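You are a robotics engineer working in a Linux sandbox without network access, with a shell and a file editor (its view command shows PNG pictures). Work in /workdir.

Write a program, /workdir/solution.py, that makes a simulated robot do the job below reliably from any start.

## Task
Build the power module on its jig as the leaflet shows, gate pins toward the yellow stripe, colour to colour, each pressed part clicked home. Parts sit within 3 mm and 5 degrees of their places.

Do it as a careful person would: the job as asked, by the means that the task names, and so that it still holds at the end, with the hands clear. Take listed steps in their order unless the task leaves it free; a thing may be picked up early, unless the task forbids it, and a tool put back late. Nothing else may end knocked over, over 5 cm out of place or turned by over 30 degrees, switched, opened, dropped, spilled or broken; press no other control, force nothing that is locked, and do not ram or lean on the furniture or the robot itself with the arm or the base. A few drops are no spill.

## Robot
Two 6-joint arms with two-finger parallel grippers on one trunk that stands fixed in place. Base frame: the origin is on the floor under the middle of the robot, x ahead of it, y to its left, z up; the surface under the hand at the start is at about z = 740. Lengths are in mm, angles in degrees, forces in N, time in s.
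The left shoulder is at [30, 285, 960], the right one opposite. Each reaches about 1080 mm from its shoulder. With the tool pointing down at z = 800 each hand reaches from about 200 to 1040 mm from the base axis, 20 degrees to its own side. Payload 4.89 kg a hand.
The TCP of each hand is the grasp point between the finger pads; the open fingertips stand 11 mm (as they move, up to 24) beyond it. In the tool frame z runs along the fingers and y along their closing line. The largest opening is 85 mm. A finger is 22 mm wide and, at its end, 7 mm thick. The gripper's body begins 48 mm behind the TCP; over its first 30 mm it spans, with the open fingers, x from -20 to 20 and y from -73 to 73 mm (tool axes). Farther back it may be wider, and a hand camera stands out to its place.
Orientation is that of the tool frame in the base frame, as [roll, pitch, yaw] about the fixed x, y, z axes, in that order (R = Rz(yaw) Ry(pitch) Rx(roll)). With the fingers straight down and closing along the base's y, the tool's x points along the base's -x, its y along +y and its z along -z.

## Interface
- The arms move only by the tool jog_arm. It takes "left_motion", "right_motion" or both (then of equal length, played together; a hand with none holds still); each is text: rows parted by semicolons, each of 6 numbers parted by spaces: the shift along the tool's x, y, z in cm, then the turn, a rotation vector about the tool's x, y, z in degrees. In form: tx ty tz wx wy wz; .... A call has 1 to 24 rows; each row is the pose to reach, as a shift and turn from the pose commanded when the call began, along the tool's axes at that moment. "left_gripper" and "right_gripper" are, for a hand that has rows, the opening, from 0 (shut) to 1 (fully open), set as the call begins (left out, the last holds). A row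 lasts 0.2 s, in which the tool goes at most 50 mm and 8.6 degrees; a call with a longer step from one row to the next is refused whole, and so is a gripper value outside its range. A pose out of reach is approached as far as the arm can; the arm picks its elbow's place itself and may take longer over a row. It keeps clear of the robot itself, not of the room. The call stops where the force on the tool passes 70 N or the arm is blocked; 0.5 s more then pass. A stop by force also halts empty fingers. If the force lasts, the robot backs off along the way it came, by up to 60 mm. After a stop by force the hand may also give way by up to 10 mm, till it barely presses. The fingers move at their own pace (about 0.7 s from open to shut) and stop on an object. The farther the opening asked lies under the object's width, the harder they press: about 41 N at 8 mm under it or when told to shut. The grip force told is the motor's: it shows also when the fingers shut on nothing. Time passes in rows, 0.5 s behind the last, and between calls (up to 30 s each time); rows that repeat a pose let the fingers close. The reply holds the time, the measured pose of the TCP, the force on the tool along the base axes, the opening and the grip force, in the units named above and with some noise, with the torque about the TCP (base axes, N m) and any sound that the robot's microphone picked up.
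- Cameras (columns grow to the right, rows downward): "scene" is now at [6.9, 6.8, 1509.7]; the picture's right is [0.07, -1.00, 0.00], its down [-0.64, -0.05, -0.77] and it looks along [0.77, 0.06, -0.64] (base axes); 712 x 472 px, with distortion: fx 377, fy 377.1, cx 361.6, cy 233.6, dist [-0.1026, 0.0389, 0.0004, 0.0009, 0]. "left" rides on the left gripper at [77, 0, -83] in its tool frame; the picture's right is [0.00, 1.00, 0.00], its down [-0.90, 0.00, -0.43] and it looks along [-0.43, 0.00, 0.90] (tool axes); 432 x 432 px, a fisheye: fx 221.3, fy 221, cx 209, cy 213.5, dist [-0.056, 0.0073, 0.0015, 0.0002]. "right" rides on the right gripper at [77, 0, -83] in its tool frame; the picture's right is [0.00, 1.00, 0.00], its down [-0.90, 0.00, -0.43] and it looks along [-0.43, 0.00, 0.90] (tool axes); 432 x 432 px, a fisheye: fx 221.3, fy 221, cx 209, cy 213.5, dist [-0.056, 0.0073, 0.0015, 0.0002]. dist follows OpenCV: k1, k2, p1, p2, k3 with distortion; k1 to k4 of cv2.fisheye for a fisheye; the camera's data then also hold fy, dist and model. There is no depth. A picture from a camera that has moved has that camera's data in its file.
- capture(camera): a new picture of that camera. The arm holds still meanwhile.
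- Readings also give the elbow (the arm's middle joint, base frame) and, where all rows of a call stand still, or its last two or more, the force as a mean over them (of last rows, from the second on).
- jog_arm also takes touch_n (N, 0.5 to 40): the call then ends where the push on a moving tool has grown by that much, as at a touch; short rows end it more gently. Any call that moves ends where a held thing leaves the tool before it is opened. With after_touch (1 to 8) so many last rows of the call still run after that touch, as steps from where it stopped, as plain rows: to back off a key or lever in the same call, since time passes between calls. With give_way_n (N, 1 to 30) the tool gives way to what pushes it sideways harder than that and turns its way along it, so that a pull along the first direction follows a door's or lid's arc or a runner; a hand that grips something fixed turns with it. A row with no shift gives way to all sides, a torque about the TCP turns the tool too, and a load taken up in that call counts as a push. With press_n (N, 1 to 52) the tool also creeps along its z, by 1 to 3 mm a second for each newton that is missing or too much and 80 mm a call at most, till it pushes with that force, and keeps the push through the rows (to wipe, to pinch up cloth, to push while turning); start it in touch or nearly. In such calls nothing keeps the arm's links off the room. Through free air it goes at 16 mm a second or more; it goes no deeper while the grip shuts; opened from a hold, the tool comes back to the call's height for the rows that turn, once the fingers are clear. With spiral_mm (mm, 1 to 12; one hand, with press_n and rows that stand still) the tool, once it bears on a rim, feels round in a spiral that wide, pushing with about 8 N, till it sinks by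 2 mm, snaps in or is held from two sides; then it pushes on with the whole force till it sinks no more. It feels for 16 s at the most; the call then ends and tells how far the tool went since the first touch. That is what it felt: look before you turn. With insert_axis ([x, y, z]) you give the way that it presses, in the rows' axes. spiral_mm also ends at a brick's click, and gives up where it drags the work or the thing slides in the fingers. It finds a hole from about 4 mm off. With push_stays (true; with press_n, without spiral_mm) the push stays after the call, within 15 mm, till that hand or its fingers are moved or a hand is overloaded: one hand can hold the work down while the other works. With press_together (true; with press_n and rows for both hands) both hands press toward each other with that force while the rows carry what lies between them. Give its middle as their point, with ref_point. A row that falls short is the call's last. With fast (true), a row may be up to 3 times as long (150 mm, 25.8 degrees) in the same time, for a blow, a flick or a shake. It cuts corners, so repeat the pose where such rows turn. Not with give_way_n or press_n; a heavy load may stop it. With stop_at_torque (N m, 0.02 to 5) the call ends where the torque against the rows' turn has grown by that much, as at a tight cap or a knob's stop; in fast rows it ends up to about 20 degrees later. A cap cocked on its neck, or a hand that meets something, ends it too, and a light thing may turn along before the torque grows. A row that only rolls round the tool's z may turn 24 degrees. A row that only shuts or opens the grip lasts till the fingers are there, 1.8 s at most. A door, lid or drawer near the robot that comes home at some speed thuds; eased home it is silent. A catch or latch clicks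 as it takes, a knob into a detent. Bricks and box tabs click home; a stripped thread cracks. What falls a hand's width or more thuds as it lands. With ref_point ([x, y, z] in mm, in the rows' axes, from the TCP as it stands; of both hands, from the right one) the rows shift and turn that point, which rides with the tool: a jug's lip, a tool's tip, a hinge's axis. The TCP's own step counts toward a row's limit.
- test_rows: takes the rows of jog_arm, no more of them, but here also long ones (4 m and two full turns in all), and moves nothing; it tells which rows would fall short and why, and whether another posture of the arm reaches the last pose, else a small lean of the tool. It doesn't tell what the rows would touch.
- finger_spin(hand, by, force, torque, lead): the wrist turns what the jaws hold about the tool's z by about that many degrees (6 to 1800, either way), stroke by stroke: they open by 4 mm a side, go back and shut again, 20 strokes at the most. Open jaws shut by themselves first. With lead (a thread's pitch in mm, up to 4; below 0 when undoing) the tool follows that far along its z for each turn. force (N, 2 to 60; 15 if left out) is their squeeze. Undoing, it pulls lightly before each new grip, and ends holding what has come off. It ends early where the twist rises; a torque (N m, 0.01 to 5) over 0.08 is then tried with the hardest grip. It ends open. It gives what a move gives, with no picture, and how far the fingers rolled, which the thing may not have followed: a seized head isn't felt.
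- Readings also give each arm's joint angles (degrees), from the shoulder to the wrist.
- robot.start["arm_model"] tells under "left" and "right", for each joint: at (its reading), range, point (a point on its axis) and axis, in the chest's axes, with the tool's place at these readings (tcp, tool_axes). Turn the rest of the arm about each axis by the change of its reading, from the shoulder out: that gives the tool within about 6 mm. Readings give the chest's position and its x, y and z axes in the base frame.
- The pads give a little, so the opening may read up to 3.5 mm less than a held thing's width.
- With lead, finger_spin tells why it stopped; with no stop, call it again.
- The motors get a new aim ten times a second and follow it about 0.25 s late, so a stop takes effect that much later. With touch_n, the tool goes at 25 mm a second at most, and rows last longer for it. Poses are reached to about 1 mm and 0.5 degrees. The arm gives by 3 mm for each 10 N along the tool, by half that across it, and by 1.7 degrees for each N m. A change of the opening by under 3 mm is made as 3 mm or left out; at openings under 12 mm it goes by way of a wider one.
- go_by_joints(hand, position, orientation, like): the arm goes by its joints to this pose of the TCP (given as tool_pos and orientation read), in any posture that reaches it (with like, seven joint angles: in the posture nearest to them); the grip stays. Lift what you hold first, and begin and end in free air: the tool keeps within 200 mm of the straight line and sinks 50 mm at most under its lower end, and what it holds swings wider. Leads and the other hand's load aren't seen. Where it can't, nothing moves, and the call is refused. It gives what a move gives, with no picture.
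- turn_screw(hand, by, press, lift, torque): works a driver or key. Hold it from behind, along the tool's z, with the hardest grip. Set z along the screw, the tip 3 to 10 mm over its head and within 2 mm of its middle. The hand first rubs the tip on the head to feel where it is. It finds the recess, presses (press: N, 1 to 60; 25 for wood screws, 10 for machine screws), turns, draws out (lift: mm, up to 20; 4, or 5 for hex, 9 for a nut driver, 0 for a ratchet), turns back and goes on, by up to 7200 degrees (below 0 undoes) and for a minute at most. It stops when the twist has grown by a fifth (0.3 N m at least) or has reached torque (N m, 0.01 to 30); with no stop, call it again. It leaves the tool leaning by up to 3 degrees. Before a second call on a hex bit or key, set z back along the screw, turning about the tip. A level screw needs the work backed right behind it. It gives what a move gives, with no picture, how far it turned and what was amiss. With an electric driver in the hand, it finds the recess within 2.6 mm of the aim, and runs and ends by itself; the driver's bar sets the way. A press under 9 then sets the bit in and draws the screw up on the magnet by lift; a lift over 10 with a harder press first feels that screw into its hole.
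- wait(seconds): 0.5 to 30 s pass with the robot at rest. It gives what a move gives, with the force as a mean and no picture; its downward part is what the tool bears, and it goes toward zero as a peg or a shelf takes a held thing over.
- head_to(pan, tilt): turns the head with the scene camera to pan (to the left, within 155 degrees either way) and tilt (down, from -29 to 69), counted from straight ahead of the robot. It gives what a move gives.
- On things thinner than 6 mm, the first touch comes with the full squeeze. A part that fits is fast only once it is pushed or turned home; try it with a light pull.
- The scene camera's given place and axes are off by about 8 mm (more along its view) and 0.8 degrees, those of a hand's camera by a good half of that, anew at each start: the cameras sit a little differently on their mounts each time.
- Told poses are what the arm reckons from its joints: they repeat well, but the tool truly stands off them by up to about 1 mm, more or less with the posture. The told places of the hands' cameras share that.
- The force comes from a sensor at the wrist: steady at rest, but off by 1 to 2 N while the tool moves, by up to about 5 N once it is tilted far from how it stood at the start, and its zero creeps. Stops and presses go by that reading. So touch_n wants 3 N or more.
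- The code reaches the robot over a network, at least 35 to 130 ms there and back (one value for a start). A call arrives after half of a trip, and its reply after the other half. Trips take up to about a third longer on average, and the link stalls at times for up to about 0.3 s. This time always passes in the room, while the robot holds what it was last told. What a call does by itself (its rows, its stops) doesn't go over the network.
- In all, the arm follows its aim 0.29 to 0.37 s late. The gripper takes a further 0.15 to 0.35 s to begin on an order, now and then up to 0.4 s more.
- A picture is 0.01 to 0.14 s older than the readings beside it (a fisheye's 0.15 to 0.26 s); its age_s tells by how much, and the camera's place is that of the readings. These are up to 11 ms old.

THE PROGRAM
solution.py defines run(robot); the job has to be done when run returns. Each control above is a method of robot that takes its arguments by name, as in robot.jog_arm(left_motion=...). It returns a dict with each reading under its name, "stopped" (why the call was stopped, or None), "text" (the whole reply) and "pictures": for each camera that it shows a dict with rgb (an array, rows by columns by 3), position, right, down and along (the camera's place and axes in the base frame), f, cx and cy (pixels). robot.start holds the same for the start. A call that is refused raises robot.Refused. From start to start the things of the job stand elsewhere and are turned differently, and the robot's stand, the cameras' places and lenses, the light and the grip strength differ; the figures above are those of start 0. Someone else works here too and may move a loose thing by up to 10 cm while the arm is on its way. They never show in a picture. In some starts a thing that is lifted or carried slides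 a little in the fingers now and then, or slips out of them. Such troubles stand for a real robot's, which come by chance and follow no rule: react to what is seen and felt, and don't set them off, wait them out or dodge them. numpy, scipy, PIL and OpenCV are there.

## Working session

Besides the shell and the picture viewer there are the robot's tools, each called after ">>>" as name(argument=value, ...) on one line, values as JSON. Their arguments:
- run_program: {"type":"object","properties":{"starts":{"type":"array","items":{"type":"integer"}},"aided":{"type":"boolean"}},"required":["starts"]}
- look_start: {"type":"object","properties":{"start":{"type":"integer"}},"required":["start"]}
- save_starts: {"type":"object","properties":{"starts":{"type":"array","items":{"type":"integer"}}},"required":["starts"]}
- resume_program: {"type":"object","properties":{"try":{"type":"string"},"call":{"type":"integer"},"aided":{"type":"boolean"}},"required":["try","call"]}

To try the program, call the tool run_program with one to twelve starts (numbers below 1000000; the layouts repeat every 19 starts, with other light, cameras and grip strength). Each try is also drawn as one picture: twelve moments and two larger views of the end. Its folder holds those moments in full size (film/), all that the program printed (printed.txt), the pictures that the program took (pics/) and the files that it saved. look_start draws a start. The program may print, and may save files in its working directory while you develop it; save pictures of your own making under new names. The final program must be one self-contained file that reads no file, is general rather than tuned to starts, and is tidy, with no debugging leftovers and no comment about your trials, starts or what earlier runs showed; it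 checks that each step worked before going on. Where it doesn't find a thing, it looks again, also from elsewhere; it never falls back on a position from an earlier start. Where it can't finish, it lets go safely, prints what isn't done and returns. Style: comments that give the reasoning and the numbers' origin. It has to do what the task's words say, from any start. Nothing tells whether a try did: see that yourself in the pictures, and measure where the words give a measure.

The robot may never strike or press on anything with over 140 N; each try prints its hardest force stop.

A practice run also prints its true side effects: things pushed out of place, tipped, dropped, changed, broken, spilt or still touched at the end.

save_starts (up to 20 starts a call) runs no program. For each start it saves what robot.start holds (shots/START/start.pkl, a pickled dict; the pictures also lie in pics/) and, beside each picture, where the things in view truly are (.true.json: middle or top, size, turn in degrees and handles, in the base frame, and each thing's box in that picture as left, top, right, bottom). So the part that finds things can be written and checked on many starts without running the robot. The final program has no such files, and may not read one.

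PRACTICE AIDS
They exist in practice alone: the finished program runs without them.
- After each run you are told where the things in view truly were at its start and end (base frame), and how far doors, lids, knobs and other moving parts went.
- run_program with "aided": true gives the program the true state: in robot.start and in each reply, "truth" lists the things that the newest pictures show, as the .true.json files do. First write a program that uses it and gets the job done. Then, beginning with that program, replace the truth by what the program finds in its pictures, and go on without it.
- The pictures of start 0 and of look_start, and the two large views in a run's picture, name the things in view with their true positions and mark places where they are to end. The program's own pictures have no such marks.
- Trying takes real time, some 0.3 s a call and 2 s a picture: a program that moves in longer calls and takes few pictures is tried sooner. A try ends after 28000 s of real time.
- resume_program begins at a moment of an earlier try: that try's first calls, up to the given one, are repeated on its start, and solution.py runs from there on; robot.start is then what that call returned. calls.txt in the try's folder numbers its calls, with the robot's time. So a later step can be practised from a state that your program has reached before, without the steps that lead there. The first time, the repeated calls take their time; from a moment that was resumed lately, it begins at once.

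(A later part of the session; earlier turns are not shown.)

```bash
cd /workdir; sed -n 860,1280p solution.py
```

```text
class Hand:
    """One arm with its gripper and its camera."""

    def __init__(self, robot, side):
        self.robot, self.side, self.sign = robot, side, 1 if side == 'left' else -1
        self.shoulder = SHOULDER * (1, self.sign, 1)
        self.limits = np.delete(np.array(robot.start['arm_model'][side]['range']), 2, 0)
        # Near a straight elbow or wrist, small moves would need fast joints.
        self.limits[2, 0], self.limits[4] = 9, (25, 155)
        self.clicks = 0                     # how many have been heard while this hand moved
        self.read(robot.start)
        self.aim = self.T                   # the commanded pose, from which the rows of a call count
        self.mounts = [inverse(self.T) @ told_pose(robot.start['pictures'][side])]
        self.mount = self.mounts[0]         # the camera in the tool's frame, as told
        self.mount_error = np.eye(4)        # from the told camera to the true one
        self.load = None                    # the held part, in the tool's frame
        self.holds = False                  # whether the fingers still have it

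    def read(self, reply):
        rotation = Rotation.from_euler('xyz', reply[self.side + '_orientation'], degrees=True).as_matrix()
        self.T = pose(rotation, reply[self.side + '_tool_pos'])
        self.opening = max(0.0, min(WIDEST, reply[self.side + '_opening']))
        self.force = np.array(reply.get(self.side + '_mean force', reply[self.side + '_force']), float)
        heard = str(reply.get('heard'))         # a part snaps as it goes home, and pops if it comes out again
        self.clicks += heard.count('snap') + heard.count('click') - heard.count('pop')

    # Kinematics, for arrays of tool poses

    def posture(self, poses):
        """Joint angles (elbow up), the degrees left to the nearest limit, and the middles of the wrist's housings."""
        side, along, across = self.sign, poses[:, :3, 2], poses[:, :3, 0]
        wrist = poses[:, :3, 3] - HAND_LENGTH * along
        away = wrist - self.shoulder
        heading = np.arctan2(away[:, 1], away[:, 0]) \
            + side * np.arcsin(SIDE_STEP / np.maximum(np.hypot(away[:, 0], away[:, 1]), SIDE_STEP))
        ahead = np.c_[np.cos(heading), np.sin(heading), 0 * heading]
        outward = side * np.cross(Z, ahead)
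        dip = np.arctan2(-np.sum(along * ahead, 1), -along[:, 2])
        step = np.cos(dip)[:, None] * ahead - np.sin(dip)[:, None] * Z
        knee = wrist - WRIST_STEP * step
        radius, height = np.sum((knee - self.shoulder) * ahead, 1), knee[:, 2] - self.shoulder[2]
        span = np.hypot(radius, height)
        elbow = np.arccos(np.clip((span ** 2 - UPPER_ARM ** 2 - FOREARM ** 2) / (2 * UPPER_ARM * FOREARM), -1, 1))
        lift = np.arctan2(radius, height) - np.arctan2(FOREARM * np.sin(elbow), UPPER_ARM + FOREARM * np.cos(elbow))
        swing = np.arccos(np.clip(-np.sum(along * outward, 1), -1, 1))
        roll = side * np.arctan2(np.sum(np.cross(step, across) * along, 1), -np.sum(step * across, 1))
        joints = np.degrees(np.c_[-side * heading, lift, elbow, lift + elbow - dip, swing, roll])
        leeway = np.minimum(joints - self.limits[:, 0], self.limits[:, 1] - joints).min(1)
        # The wrist also keeps away from the trunk and from where the other arm rests; 5 mm count as a degree.
        leeway = np.minimum(leeway, np.minimum(side * wrist[:, 1] + 350, wrist[:, 0] - 380) / 5)
        return joints, leeway, np.stack([wrist, knee, knee + SIDE_STEP * outward], 1)

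    def orientation(self, joints):
        """The tool's orientations for an array of joint angles."""
        side = self.sign
        angles = np.c_[-side * joints[:, 0], joints[:, 1] + joints[:, 2] - joints[:, 3], side * joints[:, 4]]
        flange = np.array([[-1, 0, 0], [0, 0, -side], [0, -side, 0]])
        return Rotation.from_euler('ZYX', angles, degrees=True).as_matrix() @ flange \
            @ Rotation.from_euler('z', -side * joints[:, 5:], degrees=True).as_matrix()

    def room(self, poses, obstacles, openings, load=None, leeway=5.0):
        """For each pose: the least gap to the obstacles (negative if out of reach), and the hand's least height.

        The pads are meant to come near the bench, so its gap counts only for the rest of the arm.
        """
        _, left_over, housings = self.posture(poses)
        possible = left_over > leeway
        gap, lowest = np.full(len(poses), -1.0), np.zeros(len(poses))
        if possible.any():
            poses, housings = poses[possible], housings[possible]
            rows = hand_rows(min(openings), max(openings))
            count = len(rows)
            balls = [((0, 0, 0), np.eye(3), (0, 0, 0), WRIST_RADIUS)] * 3
            middles, axes, halves, radii = Blocks(rows + block_rows([load] if load else []) + balls).placed(poses)
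            middles[:, -3:] = housings
            heights = middles[..., 2] - np.sum(np.abs(axes[:, :, 2]) * halves, -1) - radii - BENCH_Z
            arm_heights = np.c_[heights[:, 2:count], heights[:, -3:]].min(1)
            gap[possible] = np.minimum(gaps(middles, axes, halves, radii, obstacles), arm_heights)
            lowest[possible] = heights.min(1)
        return gap, lowest

    def drawn_in(self, poses):
        """The poses, moved toward the shoulder as far as they lie beyond the arm's length."""
        end = self.posture(poses)[2][:, 2] - self.shoulder
        beyond = np.hypot(end[:, 0], end[:, 1]) - np.sqrt(LONGEST ** 2 - end[:, 2] ** 2)
        poses = poses.copy()
        poses[:, :2, 3] -= np.maximum(beyond, 0)[:, None] * unit(end[:, :2])
        return poses

    def path(self, start, goal, timing=1.0):
        """Poses along the straight line, four to a row.  The wrist's joints turn evenly, or late or early."""
        ends = self.posture(np.array([start, goal]))[0]
        for rows in itertools.count(max(1, int(distance(start, goal) / ROW_LENGTH))):
            share = np.linspace(0, 1, 4 * rows + 1)[:, None]
            turned = share ** timing if timing >= 1 else 1 - (1 - share) ** (1 / timing)
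            poses = np.tile(np.eye(4), (len(share), 1, 1))
            poses[:, :3, 3] = start[:3, 3] + share * (goal[:3, 3] - start[:3, 3])
            poses[:, :3, :3] = self.orientation(ends[0] + turned * (ends[1] - ends[0]))
            poses = self.drawn_in(poses)
            if all(angle_between(a, b) < ROW_TURN and distance(a, b) < ROW_LENGTH
                   for a, b in zip(poses[::4], poses[4::4])):
                return poses

    # Moves

    def jog(self, poses, opening=None, **options):
        """One call of jog_arm."""
        start, steps = self.T, [inverse(self.aim) @ T for T in poses]
        options[self.side + '_motion'] = '; '.join(
            ' '.join('%.4f' % value for value in (*step[:3, 3] / 10, *rotation_vector(step))) for step in steps)
        if opening is not None:
            options[self.side + '_gripper'] = min(1.0, max(0.0, opening / WIDEST))
        try:
            reply = self.robot.jog_arm(**options)
        except self.robot.Refused as refusal:
            raise Setback('a move was refused: %s' % refusal) from None
        self.read(reply)
        # The commanded pose is not told.  The arm stops up to half a millimetre beside it, anew at each move, so
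        # only a third of what is amiss is taken over; all of it after a stop or a press, which reset that pose.
        amiss = inverse(poses[-1]) @ self.T
        share = 1 if reply['stopped'] or 'press_n' in options or distance(poses[-1], self.T) > 2.5 else 1 / 3
        self.aim = poses[-1] @ shift(*share * amiss[:3, 3]) @ turn(rotation_vector(amiss), share)
        self.holds = bool(self.load) and self.opening > 1 and 'left the tool' not in str(reply['stopped'])
        if self.load and not self.holds:        # the hand went on for some tenths of a second after the part fell
            way = (self.T - start)[:3, 3]
            self.load.T = inverse(self.T) @ shift(*-unit(way) * min(50, np.linalg.norm(way))) @ self.T @ self.load.T
            raise Setback('the %s slipped out of the fingers' % self.load.shape.name)
        return reply

    def follow(self, poses, opening=None):
        """Move through free air."""
        for rows in in_lots(poses, ROW_COUNT):
            reply = self.jog(rows, opening)
            if reply['stopped'] or 'out of reach' in reply['text']:
                raise Setback('the %s arm stopped on its way: %s' % (self.side, reply['stopped'] or 'out of reach'))

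    def go(self, goal, opening=None, rest=0):
        """Move straight to a pose, and stay there for `rest` rows."""
        poses = self.path(self.aim, goal)
        self.follow([*poses[4::4], *[poses[-1]] * rest], opening)

    def rise(self, height):
        """Straight up, till the TCP is at least this high over the bench."""
        if self.T[2, 3] < BENCH_Z + height - 2:
            self.go(raised(self.aim, BENCH_Z + height - self.T[2, 3]))

    def feel(self, goal, pace=5.0, force=TOUCH):
        """Move to a nearby pose by `pace` mm a row; tells whether something was touched on the way."""
        start, count = self.aim, math.ceil(distance(self.aim, goal) / pace + 1e-6)
        change = np.r_[goal[:3, 3] - start[:3, 3], rotation_vector(goal @ inverse(start))]
        poses = [nudged(start, change * min(1, row / count), start[:3, 3]) for row in range(1, count + 2)]
        return any(self.jog(rows, touch_n=force)['stopped'] for rows in in_lots(poses, ROW_COUNT))

    def approach(self, near, goal, pace):
        """Feel the way to a goal, from `near` on at a slower pace."""
        return self.feel(near) or self.feel(goal, pace)

    def grip(self, opening):
        self.jog([self.aim], opening)

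    def route(self, start, goal, obstacles, openings):
        """The lowest way across that is clear, as the poses between going straight up and straight down."""
        leeway = min(0, self.posture(start[None])[1][0] - 2)        # an arm that stands at a limit may leave it
        for height in BENCH_Z + np.arange(70, 330, 12):
            ends = [raised(T, max(0, height - T[2, 3])) for T in (start, goal)]
            for timing in (1, 2, 0.5):
                poses = self.path(*ends, timing)
                gap, lowest = self.room(poses, obstacles, openings, self.load, leeway)
                if gap.min() > 8 and lowest.min() > TRAVEL_HEIGHT:
                    return poses
                if gap.min() >= 0:
                    break           # it is within reach, so only more height can help
        return None

    def travel(self, goal, obstacles, opening=None):
        """Go up, across and down.  The opening changes on the way across."""
        openings = (self.opening, self.opening if opening is None else opening)
        poses = self.route(self.T, goal, obstacles, openings)
        if poses is None:
            raise Setback('the %s arm has no clear way' % self.side)
        if distance(self.T, poses[0]) > 2:
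            self.go(poses[0])
        if distance(poses[-1], goal) > 2:
            self.follow(poses[4::4], opening)
            self.go(goal, rest=1)
        else:
            self.follow([*poses[4::4], poses[-1], poses[-1]], opening)

    # Pictures

    def photograph(self):
        """A picture and the opening.  The camera's told pose has less noise than the tool's, so it replaces it."""
        picture = self.robot.capture(camera=self.side)['pictures'][self.side]
        self.mounts.append(inverse(self.T) @ told_pose(picture))
        mean = np.mean(self.mounts, 0)
        self.mount = pose(Rotation.from_matrix(mean[:3, :3]).as_matrix(), mean[:3, 3])
        self.T = told_pose(picture) @ inverse(self.mount)
        return picture, self.opening

    def view(self, picture, opening):
        told = told_pose(picture)
        return View(picture, told @ self.mount_error, told @ inverse(self.mount), opening)

    def toward_shoulder(self, point, degrees, bearing=0.0):
        """The turn that tips the vertical at a point toward the shoulder, or `bearing` beside it."""
        return turn(apply(turn(Z, bearing), unit(np.cross(Z, self.shoulder - point))), degrees)

    def sight_poses(self, point, reach, slant, bearing=0.0, pitch=0.0):
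        """Tool poses, all round the line of sight, that put the camera `reach` away from a point.

        The line is `slant` off the vertical, toward the shoulder or `bearing` beside it.  The fingers are parallel
        to it, or turned by `pitch` about their closing line, which brings the point nearer to the picture's middle.
        """
        line = self.toward_shoulder(point, slant, bearing)
        poses = np.array([line @ turn(Z, yaw) @ POINTING_DOWN @ turn(Y, pitch) for yaw in range(0, 360, 15)])
        poses[:, :3, 3] = point + reach * line[:3, 2] - poses[:, :3, :3] @ (self.mount @ self.mount_error)[:3, 3]
        return poses

    def effort(self, poses, start=None):
        """How far the joints have to turn to these poses."""
        joints = self.posture(np.concatenate([[self.T if start is None else start], poses]))[0]
        return np.abs(joints[1:] - joints[0]).max(1)


# ---------------------------------------------------------------------------------------------- calibration

def find_jig(views):
    """The jig's pose, roughly, from whichever view shows most of it."""
    found = []
    for view in views:
        flat = Flat(view, view.eye, 330, 3.0)
        found += [flat.match(JIG, seed)[0] for seed in flat.seeds(JIG)]
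    if not found or max(share for _, share, _ in found) < 0.3:
        raise Setback('the jig is not in sight')
    return max(found, key=lambda match: match[0])[2]


def calibration_poses(hand, jig, obstacles, count=8):
    """Views of the jig that differ as much as can be, since only turns tell where the camera sits."""
    point = apply(jig, np.array([0, 0, BED_Z]))
    poses = np.concatenate([hand.sight_poses(point, reach, slant, bearing, 12)[::2] for reach, slant, bearing in
                            [(170, 0, 0)] + [(195, 26, bearing) for bearing in range(0, 360, 45)] + [(210, 38, 0)]])
    gap, lowest = hand.room(poses, obstacles, (hand.opening,))
    poses = poses[(gap > 15) & (lowest > TRAVEL_HEIGHT + 10)]
    chosen = [poses[np.argmin(poses[:, 2, 2])]]
    while len(chosen) < count:
        chosen.append(max(poses, key=lambda T: min(angle_between(T, other) + 2 * np.degrees(
            np.linalg.norm(T[:3, 2] - other[:3, 2])) for other in chosen)))
    rolls = hand.posture(np.array([hand.T] + chosen))[0][:, 5]
    return [chosen[i] for i in np.argsort(rolls[1:] * (1 if rolls[0] < 0 else -1))]


def calibrate(hand, views, jig):
    """Set the error of the camera's mount so that all views agree on the jig; returns the jig's pose."""
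    sightings = []
    for view in views:
        flat = Flat(view, jig[:3, 3], 220, 2.0)
        body = Body(JIG, flat.match(JIG, jig[:2, 3], slack=24)[0][2])
        body.T, quality = fit(body, [view], [], FREE, reaches=(8, 5, 2.5, 1.5))
        if quality > 0.5:
            sightings.append(Edges(view, body, [], 1.5))
    if len(sightings) < 4:
        raise Setback('the %s camera sees too little of the jig' % hand.side)

    def unpacked(values):
        placed = nudged(jig, np.r_[values[6:8], BENCH_Z - jig[2, 3], 0, 0, values[8]], jig[:3, 3])
        return shift(*values[:3]) @ turn(values[3:6]), placed, values[9:].reshape(-1, 3)

    def residuals(values):
        # The arm's own error, which changes with its posture, is a small shift of each view: 0.3 mm of it
        # weighs like a dozen edge points a third of a pixel off.
        error, placed, slips = unpacked(values)
        return np.concatenate([edges.residuals(placed, shift(*slip) @ edges.view.T @ error)
                               for edges, slip in zip(sightings, slips)] + [3.5 * slips.ravel()])

    for reach in (4, 2.5, None):        # a view that went astray by itself is drawn back by the others
        values = least_squares(residuals, np.zeros(9 + 3 * len(sightings)), loss='soft_l1', f_scale=0.5, xtol=1e-3).x
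        error, jig, slips = unpacked(values)
        hand.mount_error = hand.mount_error @ error
        for view in views:
            view.T = view.T @ error
        if reach:
            sightings = [Edges(view, Body(JIG, jig), [], reach) for view in views]
    return jig


# ---------------------------------------------------------------------------------------------- the bench

# Merits of a match: parts in the open reach 1.1 to 1.5, a look-alike 1.1, a shadow or a half hidden part 0.7.
CERTAIN, LIKELY, FAINT = 1.2, 0.75, 0.48


def plain_block(T, length, width, height):
    return Body(Shape([box(0, 0, length, width, 0, height, None)], spacing=1e4), T)


def easel_block(x, y, yaw, width):
    """The leaflet on its stand, from the middle of its lower edge.  It leans back by 28 degrees; 24 are assumed."""
    return plain_block(shift(x, y, BENCH_Z) @ turn(Z, yaw) @ turn(Y, 24) @ shift(20, 0, 0), 40, width, 360)


def overlap(a, b):
    """Whether the middle of either body lies over the other."""
    def covers(body, point):
        outline = cv2.convexHull(apply(body.T, body.shape.corners)[:, :2].astype(np.float32))
        return cv2.pointPolygonTest(outline, tuple(point[:2]), True) > -2

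    near = math.dist(a.middle[:2], b.middle[:2]) < max(a.shape.radius, b.shape.radius) + 2
    return near and (covers(a, b.middle) or covers(b, a.middle))


def alike(a, b):
    """Whether two poses of a part differ by no more than a fit in all freedoms may err, which is 2.5 mm."""
    return math.dist(a.middle, b.middle) < 2.5 and abs(a.base - b.base) < 2.5 and abs(a.top - b.top) < 2.5 \
        and a.T[:3, 2] @ b.T[:3, 2] > 0.98


class Scene:
    """What is known to stand on the bench."""

    def __init__(self):
        # Until they are seen, the bench and the leaflet are taken to bound the strip that the arms can work in.
        self.outline = np.array([(630, -520), (1000, -520), (1000, 620), (630, 620)], np.float32)
        self.easel = easel_block(1000, 0, 0, 1600)
        self.module = []            # the jig and the parts seated on it
        self.loose = []             # parts that are still to be fitted
        self.stands = {}            # for a kind of plate, the stand on which it was first seen
        self.strays = []            # whatever else was seen
        self.hints = []             # places where a part was lost
        self.doubts = []            # places where a part did not lie as it seemed to
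        self.misses = []            # tool poses at which a grasp failed

    @property
    def props(self):
        """The bare stands.  Each is taken to be as wide as its plate, which cannot hold where a part lies."""
        return [stand for stand in self.stands.values() if not any(overlap(stand, part) for part in self.loose)]

    @property
    def bodies(self):
        return self.module + self.loose + self.props

    def neighbours(self, kind):
        """What a part of this kind is seen against.  A large part may cover a stand."""
        return self.module + self.loose if kind.large else self.bodies

    def obstacles(self, without=None, also=()):
        return Blocks(block_rows([b for b in (*self.bodies, *self.strays, self.easel, *also) if b is not without]))

    def missing(self, kind):
        return kind.count - sum(body.shape is kind for body in self.module + self.loose)

    def inside(self, point):
        """How far a point lies inside the bench's outline."""
        return cv2.pointPolygonTest(self.outline, tuple(map(float, point[:2])), True)

    def fits(self, body, obstacles):
        """Whether a part could be set down there, clear of the rest and of the bench's edges."""
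        return gaps(*Blocks(block_rows([body])).placed(UPRIGHT[None]), obstacles)[0] > 6 \
            and min(self.inside(corner) for corner in apply(body.T, body.shape.solids[0].corners)) > 15

    def balanced(self, view, held=()):
        return view.balance(self.bodies + [self.easel, *held], (self.outline.min(0), self.outline.max(0)))

    def flat(self, view, middle, reach, step, hiding=()):
        """A flattened view of the bench alone, without the leaflet and the floor."""
        flat = Flat(view, middle, reach, step, [self.easel, *hiding])
        on_bench = np.zeros_like(flat.valid)
        cv2.fillConvexPoly(on_bench, np.round((self.outline - flat.low) / step).astype(np.int32), 1)
        flat.valid *= on_bench
        return flat

    def chart(self, views):
        """Find the bench's outline and the leaflet from where the views show bare bench."""
        step, middle, reach = 4.0, np.array([900.0, 0.0]), 900
        seen = bare = False
        for view in views:
            flat = Flat(view, middle, reach, step)
            near = (flat.valid > 0) & (np.linalg.norm(flat.points[..., :2] - view.eye[:2], axis=-1) < 270)
            seen = seen | near
            bare = bare | (near & (cv2.erode((flat.misfit('bench') < 2).astype(np.uint8), np.ones((3, 3))) > 0))
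        _, labels, stats, _ = cv2.connectedComponentsWithStats(bare.astype(np.uint8), connectivity=4)
        bare = labels == 1 + stats[1:, 4].argmax()
        bench = flat.points[bare, :2]
        centre, size, angle = cv2.minAreaRect(bench.astype(np.float32))
        self.outline = cv2.boxPoints((centre, (size[0] + 16, size[1] + 16), angle))     # with its white rim
        # The leaflet is what is left beyond the jig when all that is narrower than 70 mm has been rubbed out.
        covered = seen & ~bare & (flat.points[..., 0] > self.module[0].middle[0] + 70) \
            & (flat.points[..., 1] > bench[:, 1].min() + 20) & (flat.points[..., 1] < bench[:, 1].max() - 20)
        covered = cv2.morphologyEx(covered.astype(np.uint8), cv2.MORPH_OPEN, np.ones((17, 17)))
        count, labels, stats, _ = cv2.connectedComponentsWithStats(covered)
        if count > 1:
            leaflet = labels == 1 + stats[1:, 4].argmax()
            rows = np.flatnonzero(leaflet.any(1))
            y, x = flat.points[rows, 0, 1], flat.points[0, leaflet[rows].argmax(1), 0] + step
            slope = np.median((x[25:] - x[:-25]) / (y[25:] - y[:-25])) if len(y) > 25 else 0.0
            offset = np.median(x - slope * y)
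            ends = y[np.abs(x - slope * y - offset) < 14][[0, -1]]
            width = max(np.ptp(ends), 420) + 26         # an A3 sheet, with 13 mm to spare on either side
            self.easel = easel_block(offset + slope * ends.mean(), ends.mean(), -math.degrees(math.atan(slope)), width)

    def recognise(self, views, middles, reach, expected=()):
        """Add the missing parts that the views show around their middles: large before small, certain before likely."""
        for large in (True, False):
            kinds, doubtful = [kind for kind in KINDS if kind.large == large and self.missing(kind)], []
            flats = [self.flat(view, middle, reach + 90 * large, view.grain * (1 + large), self.neighbours(kinds[0]))
                     for view, middle in zip(views, middles) if kinds]
            for kind in kinds:
                seeds = [(flat, seed) for flat in flats for seed in flat.seeds(kind)]
                for flat, seed in sorted(seeds, key=lambda pair: math.dist(pair[1], pair[0].view.eye[:2])):
                    rivals = flat.match(kind, seed) if self.missing(kind) and flat.shows(seed) else []
                    if rivals and rivals[0][1] > 0.25:
                        merit, body = self.closest_fit(kind, rivals, flat, expected)
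                        if merit < CERTAIN:
                            doubtful.append((merit, body))
                        else:
                            self.add(body, flats)
            for merit, body in sorted(doubtful, key=lambda entry: -entry[0]):
                if merit > LIKELY:
                    self.add(body, flats)
```

```bash
cd /workdir; sed -n 1280,1700p solution.py
```

```text
    def add(self, part, flats=()):
        """Note a loose part, unless its place is taken or all of its kind are known."""
        if self.missing(part.shape) and not any(overlap(part, body) for body in self.loose + self.module[:1]):
            self.loose.append(part)
            if part.base > 8:
                size = (part.shape.high - part.shape.low)[:2]
                self.stands.setdefault(part.shape, plain_block(raised(part.T, -part.base), *size, part.base))
            for flat in flats:
                flat.hide(part)

    def judge(self, kind, T, flats, others, spread=FLAT):
        """Fit a pose to these views: a merit for its edges, colours and marks; the edges' share; the body."""
        body = Body(kind, T)
        body.T, quality = fit(body, [flat.view for flat in flats], others, spread)
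        if kind is BUSHING:         # it is round, so the fit may have spun it about its axis at will
            body.T = body.T @ turn(Z, -rotation_vector(inverse(T) @ body.T)[2])
        looks = np.mean([flat.likeness(body) / 2 + shading(body, flat.view) / 4 for flat in flats])
        lacking = 0.6 - 3 * np.clip(np.mean([flat.likeness(body, kind.telltale) for flat in flats]), 0, 0.2)
        return quality + looks - lacking, quality, body

    def ledges(self, point, margin):
        """The heights over the bench of the level tops that lie under a point, or up to `margin` beside it."""
        blocks = Blocks(block_rows(self.bodies))
        under = np.all(np.abs(blocks.outside(point)[:, :2]) < margin, 1) & (blocks.axes[:, 2, 2] > 0.99)
        heights = {0, *np.round((blocks.middles + blocks.halves)[under, 2] - BENCH_Z, 1)}
        return [height for height in heights if -3 < point[2] - BENCH_Z - height < 32]

    def locate(self, kind, views, middle, reach, least=LIKELY, hunches=()):
        """Find a part in views from several sides, however it lies and whatever it lies on; None if it is not there."""
        flats = [self.flat(view, middle, reach + kind.radius + 70, 1.0 + kind.large)
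                 .expect(self.props + self.module + self.loose) for view in views]
        hollow = [Body(Shape(FRAME.blocks, 1e4), b.T) if b.shape is FRAME else b for b in self.neighbours(kind)]

        def likeness(T):
            return np.mean([flat.likeness(Body(kind, T)) for flat in flats])

        def likeliest(poses, count):
            return [T for T in sorted(poses, key=likeness)[-count:] if likeness(T) > 0.1]

        def judged(poses, spread):
            fits = [self.judge(kind, T, flats, hollow, spread) for T in poses]
            return [(merit - 0.1 * any(spread[3:5]), body) for merit, _, body in fits
                    if body.base > -2.5 and self.inside(body.middle) > -5]

        # Its outline may hardly tell one end of a part from the other, so each guess is also tried turned over.
        random = np.random.default_rng(len(self.doubts))
        guesses = [tumbled_pose(kind, flats, middle, reach, random) for _ in range(3)] + list(hunches)
        flips = [shift(*kind.middle) @ turn(axis, angle) @ shift(*-kind.middle) for axis, angle in
                 [(X, 0), *itertools.product([Z] if kind.plate else [X, Y, Z], (180, 90, -90))]]
        found = judged(likeliest([guess @ flip for guess in guesses for flip in flips], 24) + list(hunches), FREE)
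        place, level = apply(max(guesses, key=likeness), kind.middle), []
        for flat in flats:
            seed = flat.low + flat.cells(place) * flat.step
            resting = [T for _, _, T in flat.match(kind, seed, self.ledges(place, 4) + list(kind.risers))]
            level += judged(likeliest(resting, 10), FLAT)
        # In its own seat a part has much the colour of what it covers, so that only its edges show.
        for seat in SEATS[len(self.module) - 1:]:
            T = self.module[0].T @ seat.offset
            if seat.kind is kind and math.dist(T[:2, 3], middle[:2]) < reach:
                merit, quality, body = self.judge(kind, raised(T, 1), flats, hollow, LEVEL)
                found.append((max(merit, CERTAIN * (quality > 0.8 and distance(body.T, T) < 2.5)), body))
        merit, part = max(found + level, key=lambda entry: entry[0], default=(0, None))
        if merit < least:
            return None
        level = [entry for entry in level if alike(entry[1], part)]     # with fewer freedoms, the fit is the surer
        part = max(level, key=lambda entry: entry[0], default=(0, part))[1]
        # Of the poses that look the same, the one nearest to a known way of resting is noted.
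        twins = [part.T @ turn(Z, angle) for angle in (range(360) if kind is BUSHING else kind.turns)]
        part.T = max(twins, key=lambda T: max(T[2, :3] @ rest[2, :3] for rest in kind.rests))
        part.surveyed = True
        part.askew = bool(np.abs(part.T[2, :3]).max() < 1 - 1e-9) or round(part.base) not in kind.risers
        return part

    def closest_fit(self, kind, rivals, flat, expected):
        """The best of the poses that fill the part's outline; a near tie goes to the pose that was expected."""
        judged = []
        for area, _, T in rivals:
            if area > 0.65 * rivals[0][0]:
                merit, quality, body = self.judge(kind, T, [flat], self.neighbours(kind))
                known = any(b.shape is kind and b.T[:3, 2] @ T[:3, 2] > 0.9 and distance(b.T, T) < 5 for b in expected)
                judged.append((merit + 0.25 * known + area / rivals[0][0], merit + 0.25 * known, body))
        best, merit, body = max(judged, key=lambda entry: entry[0])
        body.rivals = [other.T for score, _, other in judged if other is not body and score > best - 0.5]
        return merit, body

    def update(self, view, middle, reach):
        """Take in a view: parts near its middle are found anew, parts that are gone are dropped, the rest is noted."""
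        step = view.grain
        flat = self.flat(view, middle, reach + 40, step, self.module)
        expected = list(self.loose)
        for body in expected:
            near = np.linalg.norm(body.middle[:2] - middle[:2]) < (25 if body.shape.large else 60)
            in_sight = flat.in_sight(body) > (0.35 if near else 0.55)
            if in_sight and not body.askew and (near or flat.likeness(body) < 0.2):
                if body.shape is HEADER and body.T[2, 2] > 0.9:
                    # From above, its top shines as light as its shadow: only its edges tell where it stands.
                    body.T, quality = fit(body, [view], self.bodies, FLAT, reaches=(6, 4, 2.5, 1.5))
                    if quality > 0.55:
                        continue
                self.loose.remove(body)
        self.recognise([view], [middle], reach, expected)
        self.strays = [stray for stray in self.strays
                       if flat.in_sight(stray) < 0.5 and not any(overlap(stray, body) for body in self.loose)]
        for body in self.loose + self.props:
            flat.hide(body)
        beside = cv2.erode(flat.valid, np.ones((round(20 / step),) * 2)) == 0       # where known things cast shadows
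        odd = (flat.misfit('bench') > 3.5) & (flat.valid > 0) & ~(beside & (flat.misfit('black') < 3))
        odd = cv2.morphologyEx(odd.astype(np.uint8), cv2.MORPH_OPEN, np.ones((round(6 / step),) * 2))
        for contour in cv2.findContours(odd, cv2.RETR_EXTERNAL, cv2.CHAIN_APPROX_SIMPLE)[0]:
            (x, y), (length, width), angle = cv2.minAreaRect((contour * step + flat.low).astype(np.float32))
            if length * width > 60 and self.inside((x, y)) > 12:
                self.strays.append(plain_block(shift(x, y, BENCH_Z) @ turn(Z, angle), length + 2, width + 2, 38))


# ---------------------------------------------------------------------------------------------- planning

STEEPEST = 61.0                 # the hand leans no further than this: its wrist would meet the bench
EASY_REACH = 890.0              # an upright hand gets 920 mm from its shoulder, with the arm at full stretch
LEAST_GAP = 1.0


class Seat:
    """A part's place in the module, in the jig's frame."""

    def __init__(self, kind, x, y, z, entry, slack, floor, top, clicks=0):
        self.kind, self.offset = kind, shift(x, y, z)
        self.entry = entry          # how far above its place the part can first touch the module
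        self.slack = slack          # a part that has sunk to this height is in
        self.floor = floor          # the fingertips stay above this height of the part
        self.top = np.array(top)    # the point of the part that the fingertips push on
        self.clicks = clicks        # how often it clicks as it goes home

    def holds(self, T, jig):
        """Whether a part at pose T sits in this place, though perhaps not yet pressed home."""
        offset = inverse(jig @ self.offset) @ T
        turned = 0 if self.kind is BUSHING else min(angle_between(offset, turn(Z, angle)) for angle in self.kind.turns)
        return np.hypot(*offset[:2, 3]) < 2.5 and -3 < offset[2, 3] < self.slack and offset[2, 2] > 0.98 and turned < 3


def floor_of(T, spare):
    """The bench as a plane in a part's own frame, `spare` higher: the normal, and the level along it."""
    return (*T[2, :3].round(3), round(BENCH_Z - T[2, 3] + spare, 1))


def ways_to_grasp(grip, sloping, askew):
    """Rows of: the turn about the closing line, its slope, and shifts along the faces, back, and toward one pad.

    A part that lies `askew` may be hemmed in, so that ways off the grid are drawn for it as well.
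    """
    slopes_ = (0, -6, 6, -12, 12, -18, 18) if sloping else (0,)
    grid = list(itertools.product(np.arange(-60, 61, 7.5), slopes_, grip.offsets, (0, 4), (0,)))
    random, span = np.random.default_rng(0), np.abs(grip.face).max() + 6
    drawn = random.uniform((-60, -55, -span, 0, -2), (60, 55, span, 12, 2), (6000 * askew, 5))
    return np.vstack([grid, drawn * random.choice((0, 0.4, 1), drawn.shape)])


def rated_grasps(ways, kind, grip, floors, steepest, askew):
    """Those of the `ways` that hold the part, as tool poses in its frame, and their merits.

    A grasp is the better, the more of the faces it holds, the nearer to their middle, and the less it leans.
    """
    angle, slope, offset, back, aside = ways.T
    normals, levels = floors[:, :3], floors[:, 3]
    down = -unit(normals[0] - grip.line * (normals[0] @ grip.line))
    # The tool's axes as it takes the part, and as it sets it down, when the pads have squared the part.
    taking, setting = (np.c_[np.cross(grip.line, down), grip.line, down]
                       @ Rotation.from_euler('YX', np.c_[angle, tilt], degrees=True).as_matrix()
                       for tilt in (slope, 0 * slope))
    leans = np.degrees(np.arccos(np.clip(-np.c_[taking[..., 2] @ normals[0], setting[..., 2] @ normals[1]], -1, 1)))
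    middles = grip.middle + offset[:, None] * taking[..., 0] + aside[:, None] * taking[..., 1]
    lag = grip.width / 2 * np.abs(np.sin(np.radians(slope)))        # one fingertip is behind the other
    along, across = setting[..., 2] @ grip.face.T, setting[..., 0] @ grip.face.T
    between = np.abs(across - offset[:, None]) <= 11
    # The tips go as deep as both floors allow, but not far past the faces, nor till the part meets the palm.
    limits = [(middles @ normal - level - np.abs(normal @ R)[:, :2] @ (11, grip.width / 2 + 12))
              / np.maximum(-R[..., 2] @ normal, 0.1) for R, normal, level in zip((taking, setting), normals, levels)]
    limits += [np.where(between, along, -99).max(1) + (7 if kind.plate else 4) + lag,
               (setting[..., 2] @ (kind.corners - grip.middle).T).min(1) + 34 + 99 * kind.large]
    depth = np.min(limits, 0) - back
    bite = (depth - lag)[:, None] - along
    held = between & (bite > 0) & (bite < 37 - 2 * lag[:, None])
    share = held.sum(1) / min(len(grip.face), 130)
    off_middle = np.abs(offset if kind.large else np.sum(across * held, 1) / np.maximum(held.sum(1), 1))
    merits = 3 * np.minimum(share, 0.7) - 0.08 * off_middle ** 0.9 - 0.02 * np.abs(offset) - 0.3 * np.abs(aside) \
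        - np.sum(leans ** 2, 1) / 3000 - (0.05 if askew else 0.15) * np.abs(slope) - (0.2 if kind.plate else 0.1) * back
    poses = np.tile(np.eye(4), (len(ways), 1, 1))
    poses[:, :3, :3] = taking
    poses[:, :3, 3] = middles + (depth - fingertip(grip.width))[:, None] * taking[..., 2]
    # A small part that reaches less than 5 mm between the pads may be squeezed out at their tips.
    good = np.all(leans < steepest, 1) & (share > (0.5 if kind.large and not askew else 0.2)) \
        & (kind.large | askew | ((bite * held).max(1) > 5))
    if askew:       # pads that meet a part by two corners turn it the wrong way, unless friction holds it: 20 degrees
        good &= np.abs(slope) < 20 + np.degrees(np.arctan(held.sum(1) / 22 / grip.width))
        hand = Blocks(hand_rows(*[opening_for(grip, grip.spares[-1])] * 2))
        good[good] = gaps(*hand.placed(poses[good]), Blocks(block_rows([Body(kind, turn(Z, grip.spin))]))) > 0.4
    return poses[good], merits[good]


@functools.lru_cache(maxsize=100)
def grasps(kind, grip, floors, steepest, askew=False):
    """Tool poses, in the part's frame, that take it by a grip and keep the fingertips above each floor.

    The closing line stays level.  Only for a plate, which has no other grip to offer when it lies far away,
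    may it slope, and for a part that lies `askew` on the first floor.  Returns the poses and their merits, the best
    first.
    """
    floors = np.array(floors)
    if np.any(np.abs(floors[:, :3] @ grip.line) > ((0.85, 0.6) if askew else 0.1)):
        return np.zeros((0, 4, 4)), np.zeros(0)
    ways = ways_to_grasp(grip, kind.large and min(steepest) > 45, askew)
    lots = [rated_grasps(lot, kind, grip, floors, steepest, askew) for lot in in_lots(ways, 400)]
    poses, merits = map(np.concatenate, zip(*lots))
    order = np.argsort(merits.round(9), kind='stable')[::-1]
    return (poses[order, None] @ np.array([turn(Z, 180), np.eye(4)])).reshape(-1, 4, 4), merits[order].repeat(2)


class Move:
    """One pick and place: `grasp` is the tool in the part's frame, `target` where the part is to go.

    Without a grip, the part is pushed there with the shut fingertips.
    """

    def __init__(self, hand, grip, spare, grasp, target, merit, final=False):
        self.hand, self.grip, self.grasp, self.target, self.merit, self.final = hand, grip, grasp, target, merit, final
        self.opening = opening_for(grip, spare) if grip else 0.0


def opening_for(grip, spare):
    """An opening that leaves `spare` on either side.  Under 12 mm the fingers would go by way of a wider one."""
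    return max(14.0, grip.width + 2 * spare)


def centred(T, grip):
    """A held part's pose in the tool's frame, once the pads have drawn it to their middle and squared it."""
    line = T[:3, :3] @ grip.line
    axis, middle = np.cross(line * np.sign(line[1]), Y), apply(T, grip.middle)
    return nudged(T, np.r_[0, -middle[1], 0, unit(axis) * math.degrees(math.asin(np.linalg.norm(axis)))], middle)


class Planner:
    """Finds the first of the fewest moves that bring a loose part into its seat.

    The last move takes the part from above, so that the push goes straight along the fingers.  The moves
    before it set the part down on a free spot: nearer, turned, upright, or within the other hand's reach.
    """

    def __init__(self, scene, hands, part, seat):
        self.scene, self.hands, self.part, self.kind, self.seat = scene, hands, part, part.shape, seat
        self.targets = [scene.module[0].T @ seat.offset @ turn(Z, angle) for angle in self.kind.turns]
        self.obstacles = scene.obstacles(without=part)
        self.occupied = scene.obstacles(without=part, also=scene.stands.values())
        self.known = {}

    def lies_askew(self, T):
        return self.part.askew and T is self.part.T

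    def comfort(self, hand, poses, openings, load=None):
        """A merit for the room around each pose; minus infinity where the hand cannot go there and leave."""
        gap = hand.room(poses, self.obstacles, openings, load)[0]
        # A leaning hand needs more leeway: a small turn of the part swings its wrist a long way.
        leeway = np.minimum(hand.posture(poses)[1] - 10 * (1 + poses[:, 2, 2]), hand.posture(raised(poses, 55))[1] + 3)
        merit = -1.2 / np.clip(gap, 1, 12) - 4 / np.clip(leeway, 5, 25)
        return np.where((gap > LEAST_GAP) & (leeway > 5), merit, -np.inf)

    def picks(self, hand, grip, T, poses, merits, count):
        """The best grasps that can be taken at pose T: (grasps, merits, spare room beside the pads)."""
        for miss in self.scene.misses:
            if distance(miss, T) < self.kind.radius + 40:
                merits = merits - 2 * (np.sum(((T @ poses)[:, :3, 1:3] * miss[:3, 1:3]).sum(1) ** 2, 1) > 1.95)
        for lot, spare in itertools.product(in_lots(np.arange(len(poses)), 1300), grip.spares):
            total = merits[lot] + self.comfort(hand, T @ poses[lot], (grip.width, opening_for(grip, spare)))
            best = [i for i in np.argsort(-total)[:count] if np.isfinite(total[i])]
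            if best:
                return poses[lot][best], total[best] + 0.2 * spare, spare
        return poses[:0], merits[:0], 0

    def seatings(self, floor):
        """For each hand and grip, the grasps that fit at the seat.  The hand leans only if it has to."""
        if floor not in self.known:
            for steepest in (1, 16, 31):
                self.known[floor] = found = []
                for hand, grip, target in itertools.product(self.hands, self.kind.grips, self.targets):
                    poses, merits = grasps(self.kind, grip, (floor, (0, 0, 1, self.seat.floor)), (steepest,) * 2)
                    if len(poses) and not grip.for_carrying:
                        merits = merits + self.comfort(hand, target @ poses, (grip.width, opening_for(grip, 2.5)))
                        # The camera should hang over the module, not beyond its end.
                        eyes = apply(inverse(self.scene.module[0].T), (target @ poses @ hand.mount)[:, :3, 3])
                        merits -= np.maximum(np.abs(eyes[:, 0]) - 90, 0) / 60
                        fits = np.isfinite(merits)
                        if fits.any():
                            found.append((hand, grip, target, poses[fits], merits[fits]))
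                if found:
                    break
        return self.known[floor]

    def insertion(self, T):
        if T[2, 2] < 0.9 or self.lies_askew(T):
            return None
        moves = []
        for hand, grip, target, poses, merits in self.seatings(floor_of(T, 0.7)):
            poses, merits, spare = self.picks(hand, grip, T, poses, merits, 1)
            moves += [Move(hand, grip, spare, grasp, target, merit, True) for grasp, merit in zip(poses, merits)]
        return max(moves, key=lambda move: move.merit, default=None)

    def spots(self):
        """Free places on the bench, roomy ones near the way from the part to the module first."""
        points = np.array([(x, y, BENCH_Z) for x in range(640, 941, 12) for y in range(-520, 621, 12)])
        free = np.linalg.norm(self.occupied.outside(points), axis=-1).min(1)
        edge = np.array([self.scene.inside(point) for point in points])
        way = sum(np.linalg.norm(points - end, axis=1) for end in (self.part.middle, self.targets[0][:3, 3]))
        merit = np.minimum(free, self.kind.radius + 45) + np.minimum(edge, 90) / 3 - way / 20 \
            - np.maximum(points[:, 0] - 760, 0) / 8
        merit[(free < min(self.kind.radius, 30) + 8) | (edge < 45)] = -np.inf
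        chosen = []
        while len(chosen) < 12 and np.isfinite(merit.max()):
            chosen.append(points[merit.argmax()])
            merit[np.linalg.norm(points - chosen[-1], axis=1) < 55] = -np.inf
        return chosen

    def transfers(self, T, spot, rest):
        """The best move from pose T to each of a dozen ways of resting on a spot."""
        targets = np.array([self.kind.resting(rest, *spot[:2], yaw) for yaw in range(0, 360, 30)])
        free = np.array([self.scene.fits(Body(self.kind, self.kind.settled(end)), self.occupied) for end in targets])
        # A plate is too thin for the fingertips, and a bushing on its head leaves them too little room: where
        # they can be gripped deeply they are, and are let go some millimetres over the bench.
        fall = 7 * (self.kind is BUSHING and T[2, 2] < -0.9)
        if self.kind.plate and rest[2, 2] > 0.9:
            fall = 20 if self.lies_askew(T) else 9 * (T[2, 3] > BENCH_Z + 8)
        best = {}
        for hand, grip in itertools.product(self.hands, self.kind.grips):
            key = (hand, grip, T.tobytes(), rest.tobytes())
                floors = (floor_of(T, 0.7), floor_of(targets[0], 1.2 - fall))
                self.known[key] = self.picks(
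                    hand, grip, T, *grasps(self.kind, grip, floors, (STEEPEST,) * 2, self.lies_askew(T)), 40)
            poses, merits, spare = self.known[key]
            if len(poses) and free.any():
                squared = np.array([inverse(centred(inverse(grasp), grip)) for grasp in poses])
                placed = raised(targets[free][:, None] @ squared, fall).reshape(-1, 4, 4)
                total = merits + self.comfort(hand, placed, (grip.width, opening_for(grip, 3))).reshape(-1, len(poses))
                total -= hand.effort(placed, T @ poses[0]).reshape(total.shape) / 500 + 0.5 * grip.for_carrying
                for index, row in zip(np.flatnonzero(free), total):
                    if np.isfinite(row.max()) and (index not in best or row.max() > best[index].merit):
                        best[index] = Move(hand, grip, spare, poses[row.argmax()], targets[index], row.max())
        return list(best.values())

    def can_right(self, rest):
        """Whether one move is enough to stand the part up from this way of resting."""
        floors = tuple(floor_of(self.kind.resting(way, 0, 0, 0), spare) for way, spare in ((rest, 0.7), (UPRIGHT, 1.2)))
        return any(len(grasps(self.kind, grip, floors, (STEEPEST,) * 2)[0]) for grip in self.kind.grips)

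    def next_rests(self, T, stops):
        """The ways in which the part may be set down next, if it is to be upright after that many `stops`."""
        if stops == 1:
            return [UPRIGHT] + TIPPED * (self.kind.plate and self.lies_askew(T))
        lying = pose(turn(Z, -heading_of(T))[:3, :3] @ T[:3, :3])
        if self.can_right(lying) and not self.lies_askew(T):
            return [lying]
        return [rest for rest in self.kind.rests if self.can_right(rest) or (stops > 2 and self.lies_askew(T))]

    def first_move(self, T, stops, spots=None):
        """The best first move from pose T if the part is set down `stops` times, with the merit of the whole way."""
        key = (T.tobytes(), stops)
        if key not in self.known and len(self.known) < 1500:       # a hopeless search must come to an end
            self.known[key] = self.insertion(T) if stops == 0 else None
            for spot, rest in itertools.product(spots or self.spots, self.next_rests(T, stops)) if stops else []:
                moves = []
                for move in self.transfers(T, spot, rest):
                    after = self.first_move(self.kind.settled(move.target), stops - 1, [spot] + self.spots[:4])
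                    if after:
                        move.merit += after.merit - 0.3 * (after.hand is not move.hand)
                        moves.append(move)
                if moves:
                    self.known[key] = max(moves, key=lambda move: move.merit)
                    break
        return self.known.get(key)

    def push(self):
        """A move that slides the part out into the open, or nearer, where no grasp can take it as it lies."""
        part, scene, own, slides = self.part, self.scene, Blocks(block_rows([self.part])), []
        random = np.random.default_rng(len(scene.misses))       # a push that did no good is not simply repeated
        core = Blocks(zip(own.middles, own.axes, np.maximum(own.halves - 2, 0), own.radii))     # it may brush past
        for heading in range(0, 360, 15):
            steps = np.outer(np.arange(4, 61, 4), apply(turn(Z, heading), X))
            gap = gaps(*core.placed(np.array([shift(*step + Z) for step in steps])), self.obstacles)
            for end in part.middle + steps[np.minimum.accumulate(gap) > 0][1::2]:
                if scene.inside(end) > min(40, scene.inside(part.middle)):
                    beyond = min(math.dist(end[:2], hand.shoulder[:2]) for hand in self.hands) - EASY_REACH
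                    slides.append((self.elbow_room(end) - max(0, beyond) + random.normal(0, 1.5), end))
        for _, end in sorted(slides, key=lambda slide: -slide[0]):
            moves = [move for hand in self.hands for move in self.pushes(hand, end - part.middle, own)]
            if moves:
                return max(moves, key=lambda move: move.merit)
        return None

    def pushes(self, hand, step, own):
        """The ways for a hand to put its shut fingertips 2.5 mm behind the part, low down, and push it by `step`."""
        part, way = self.part, unit(step)
        step = step + 4 * way
        tip = np.array([(x, y, fingertip(0)) for x in (-11, 11) for y in (-7.3, 7.3)])
        ledges = self.scene.ledges(np.r_[(part.middle - (self.kind.radius + 3) * way)[:2], BENCH_Z + part.top], 9)
        heights = [part.base + 2.5] + [ledge + 1.1 for ledge in ledges if part.base + 2 < ledge < part.top - 1.8]
        heading = math.degrees(math.atan2(way[1], way[0]))
        for (lean, bearing), yaw in itertools.product([(0, 0), *itertools.product((15, 30), (0, -35, 35))], ANY_TURN):
            T = hand.toward_shoulder(part.middle, lean, bearing) @ turn(Z, heading + yaw) @ POINTING_DOWN
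            corners = apply(T, tip)
            for height in heights:
                low = shift(*part.middle[:2] - corners.mean(0)[:2], BENCH_Z + height - corners[:, 2].min()) @ T
                starts = np.array([shift(*-back * way) @ low for back in np.arange(0, self.kind.radius + 30, 1.5)])
                for start in starts[hand.room(starts, own, (0,))[0] > 2.5][:1]:
                    way_through = np.array([shift(*share * step) @ start for share in np.linspace(0, 1, 6)])
                    merit = self.comfort(hand, way_through, (0,)).min() - lean / 40 - (height - part.base) / 20
                    if np.isfinite(merit):
                        yield Move(hand, None, 0, inverse(part.T) @ start, shift(*step) @ part.T, merit)

    def elbow_room(self, point):
        """The distance from a point to the nearest thing that is not below it, up to 60 mm."""
        outside = np.einsum('fij,fj->fi', self.obstacles.axes, self.obstacles.outside(point))
        return np.linalg.norm(outside[outside[:, 2] < 2], axis=1).min(initial=60)
```

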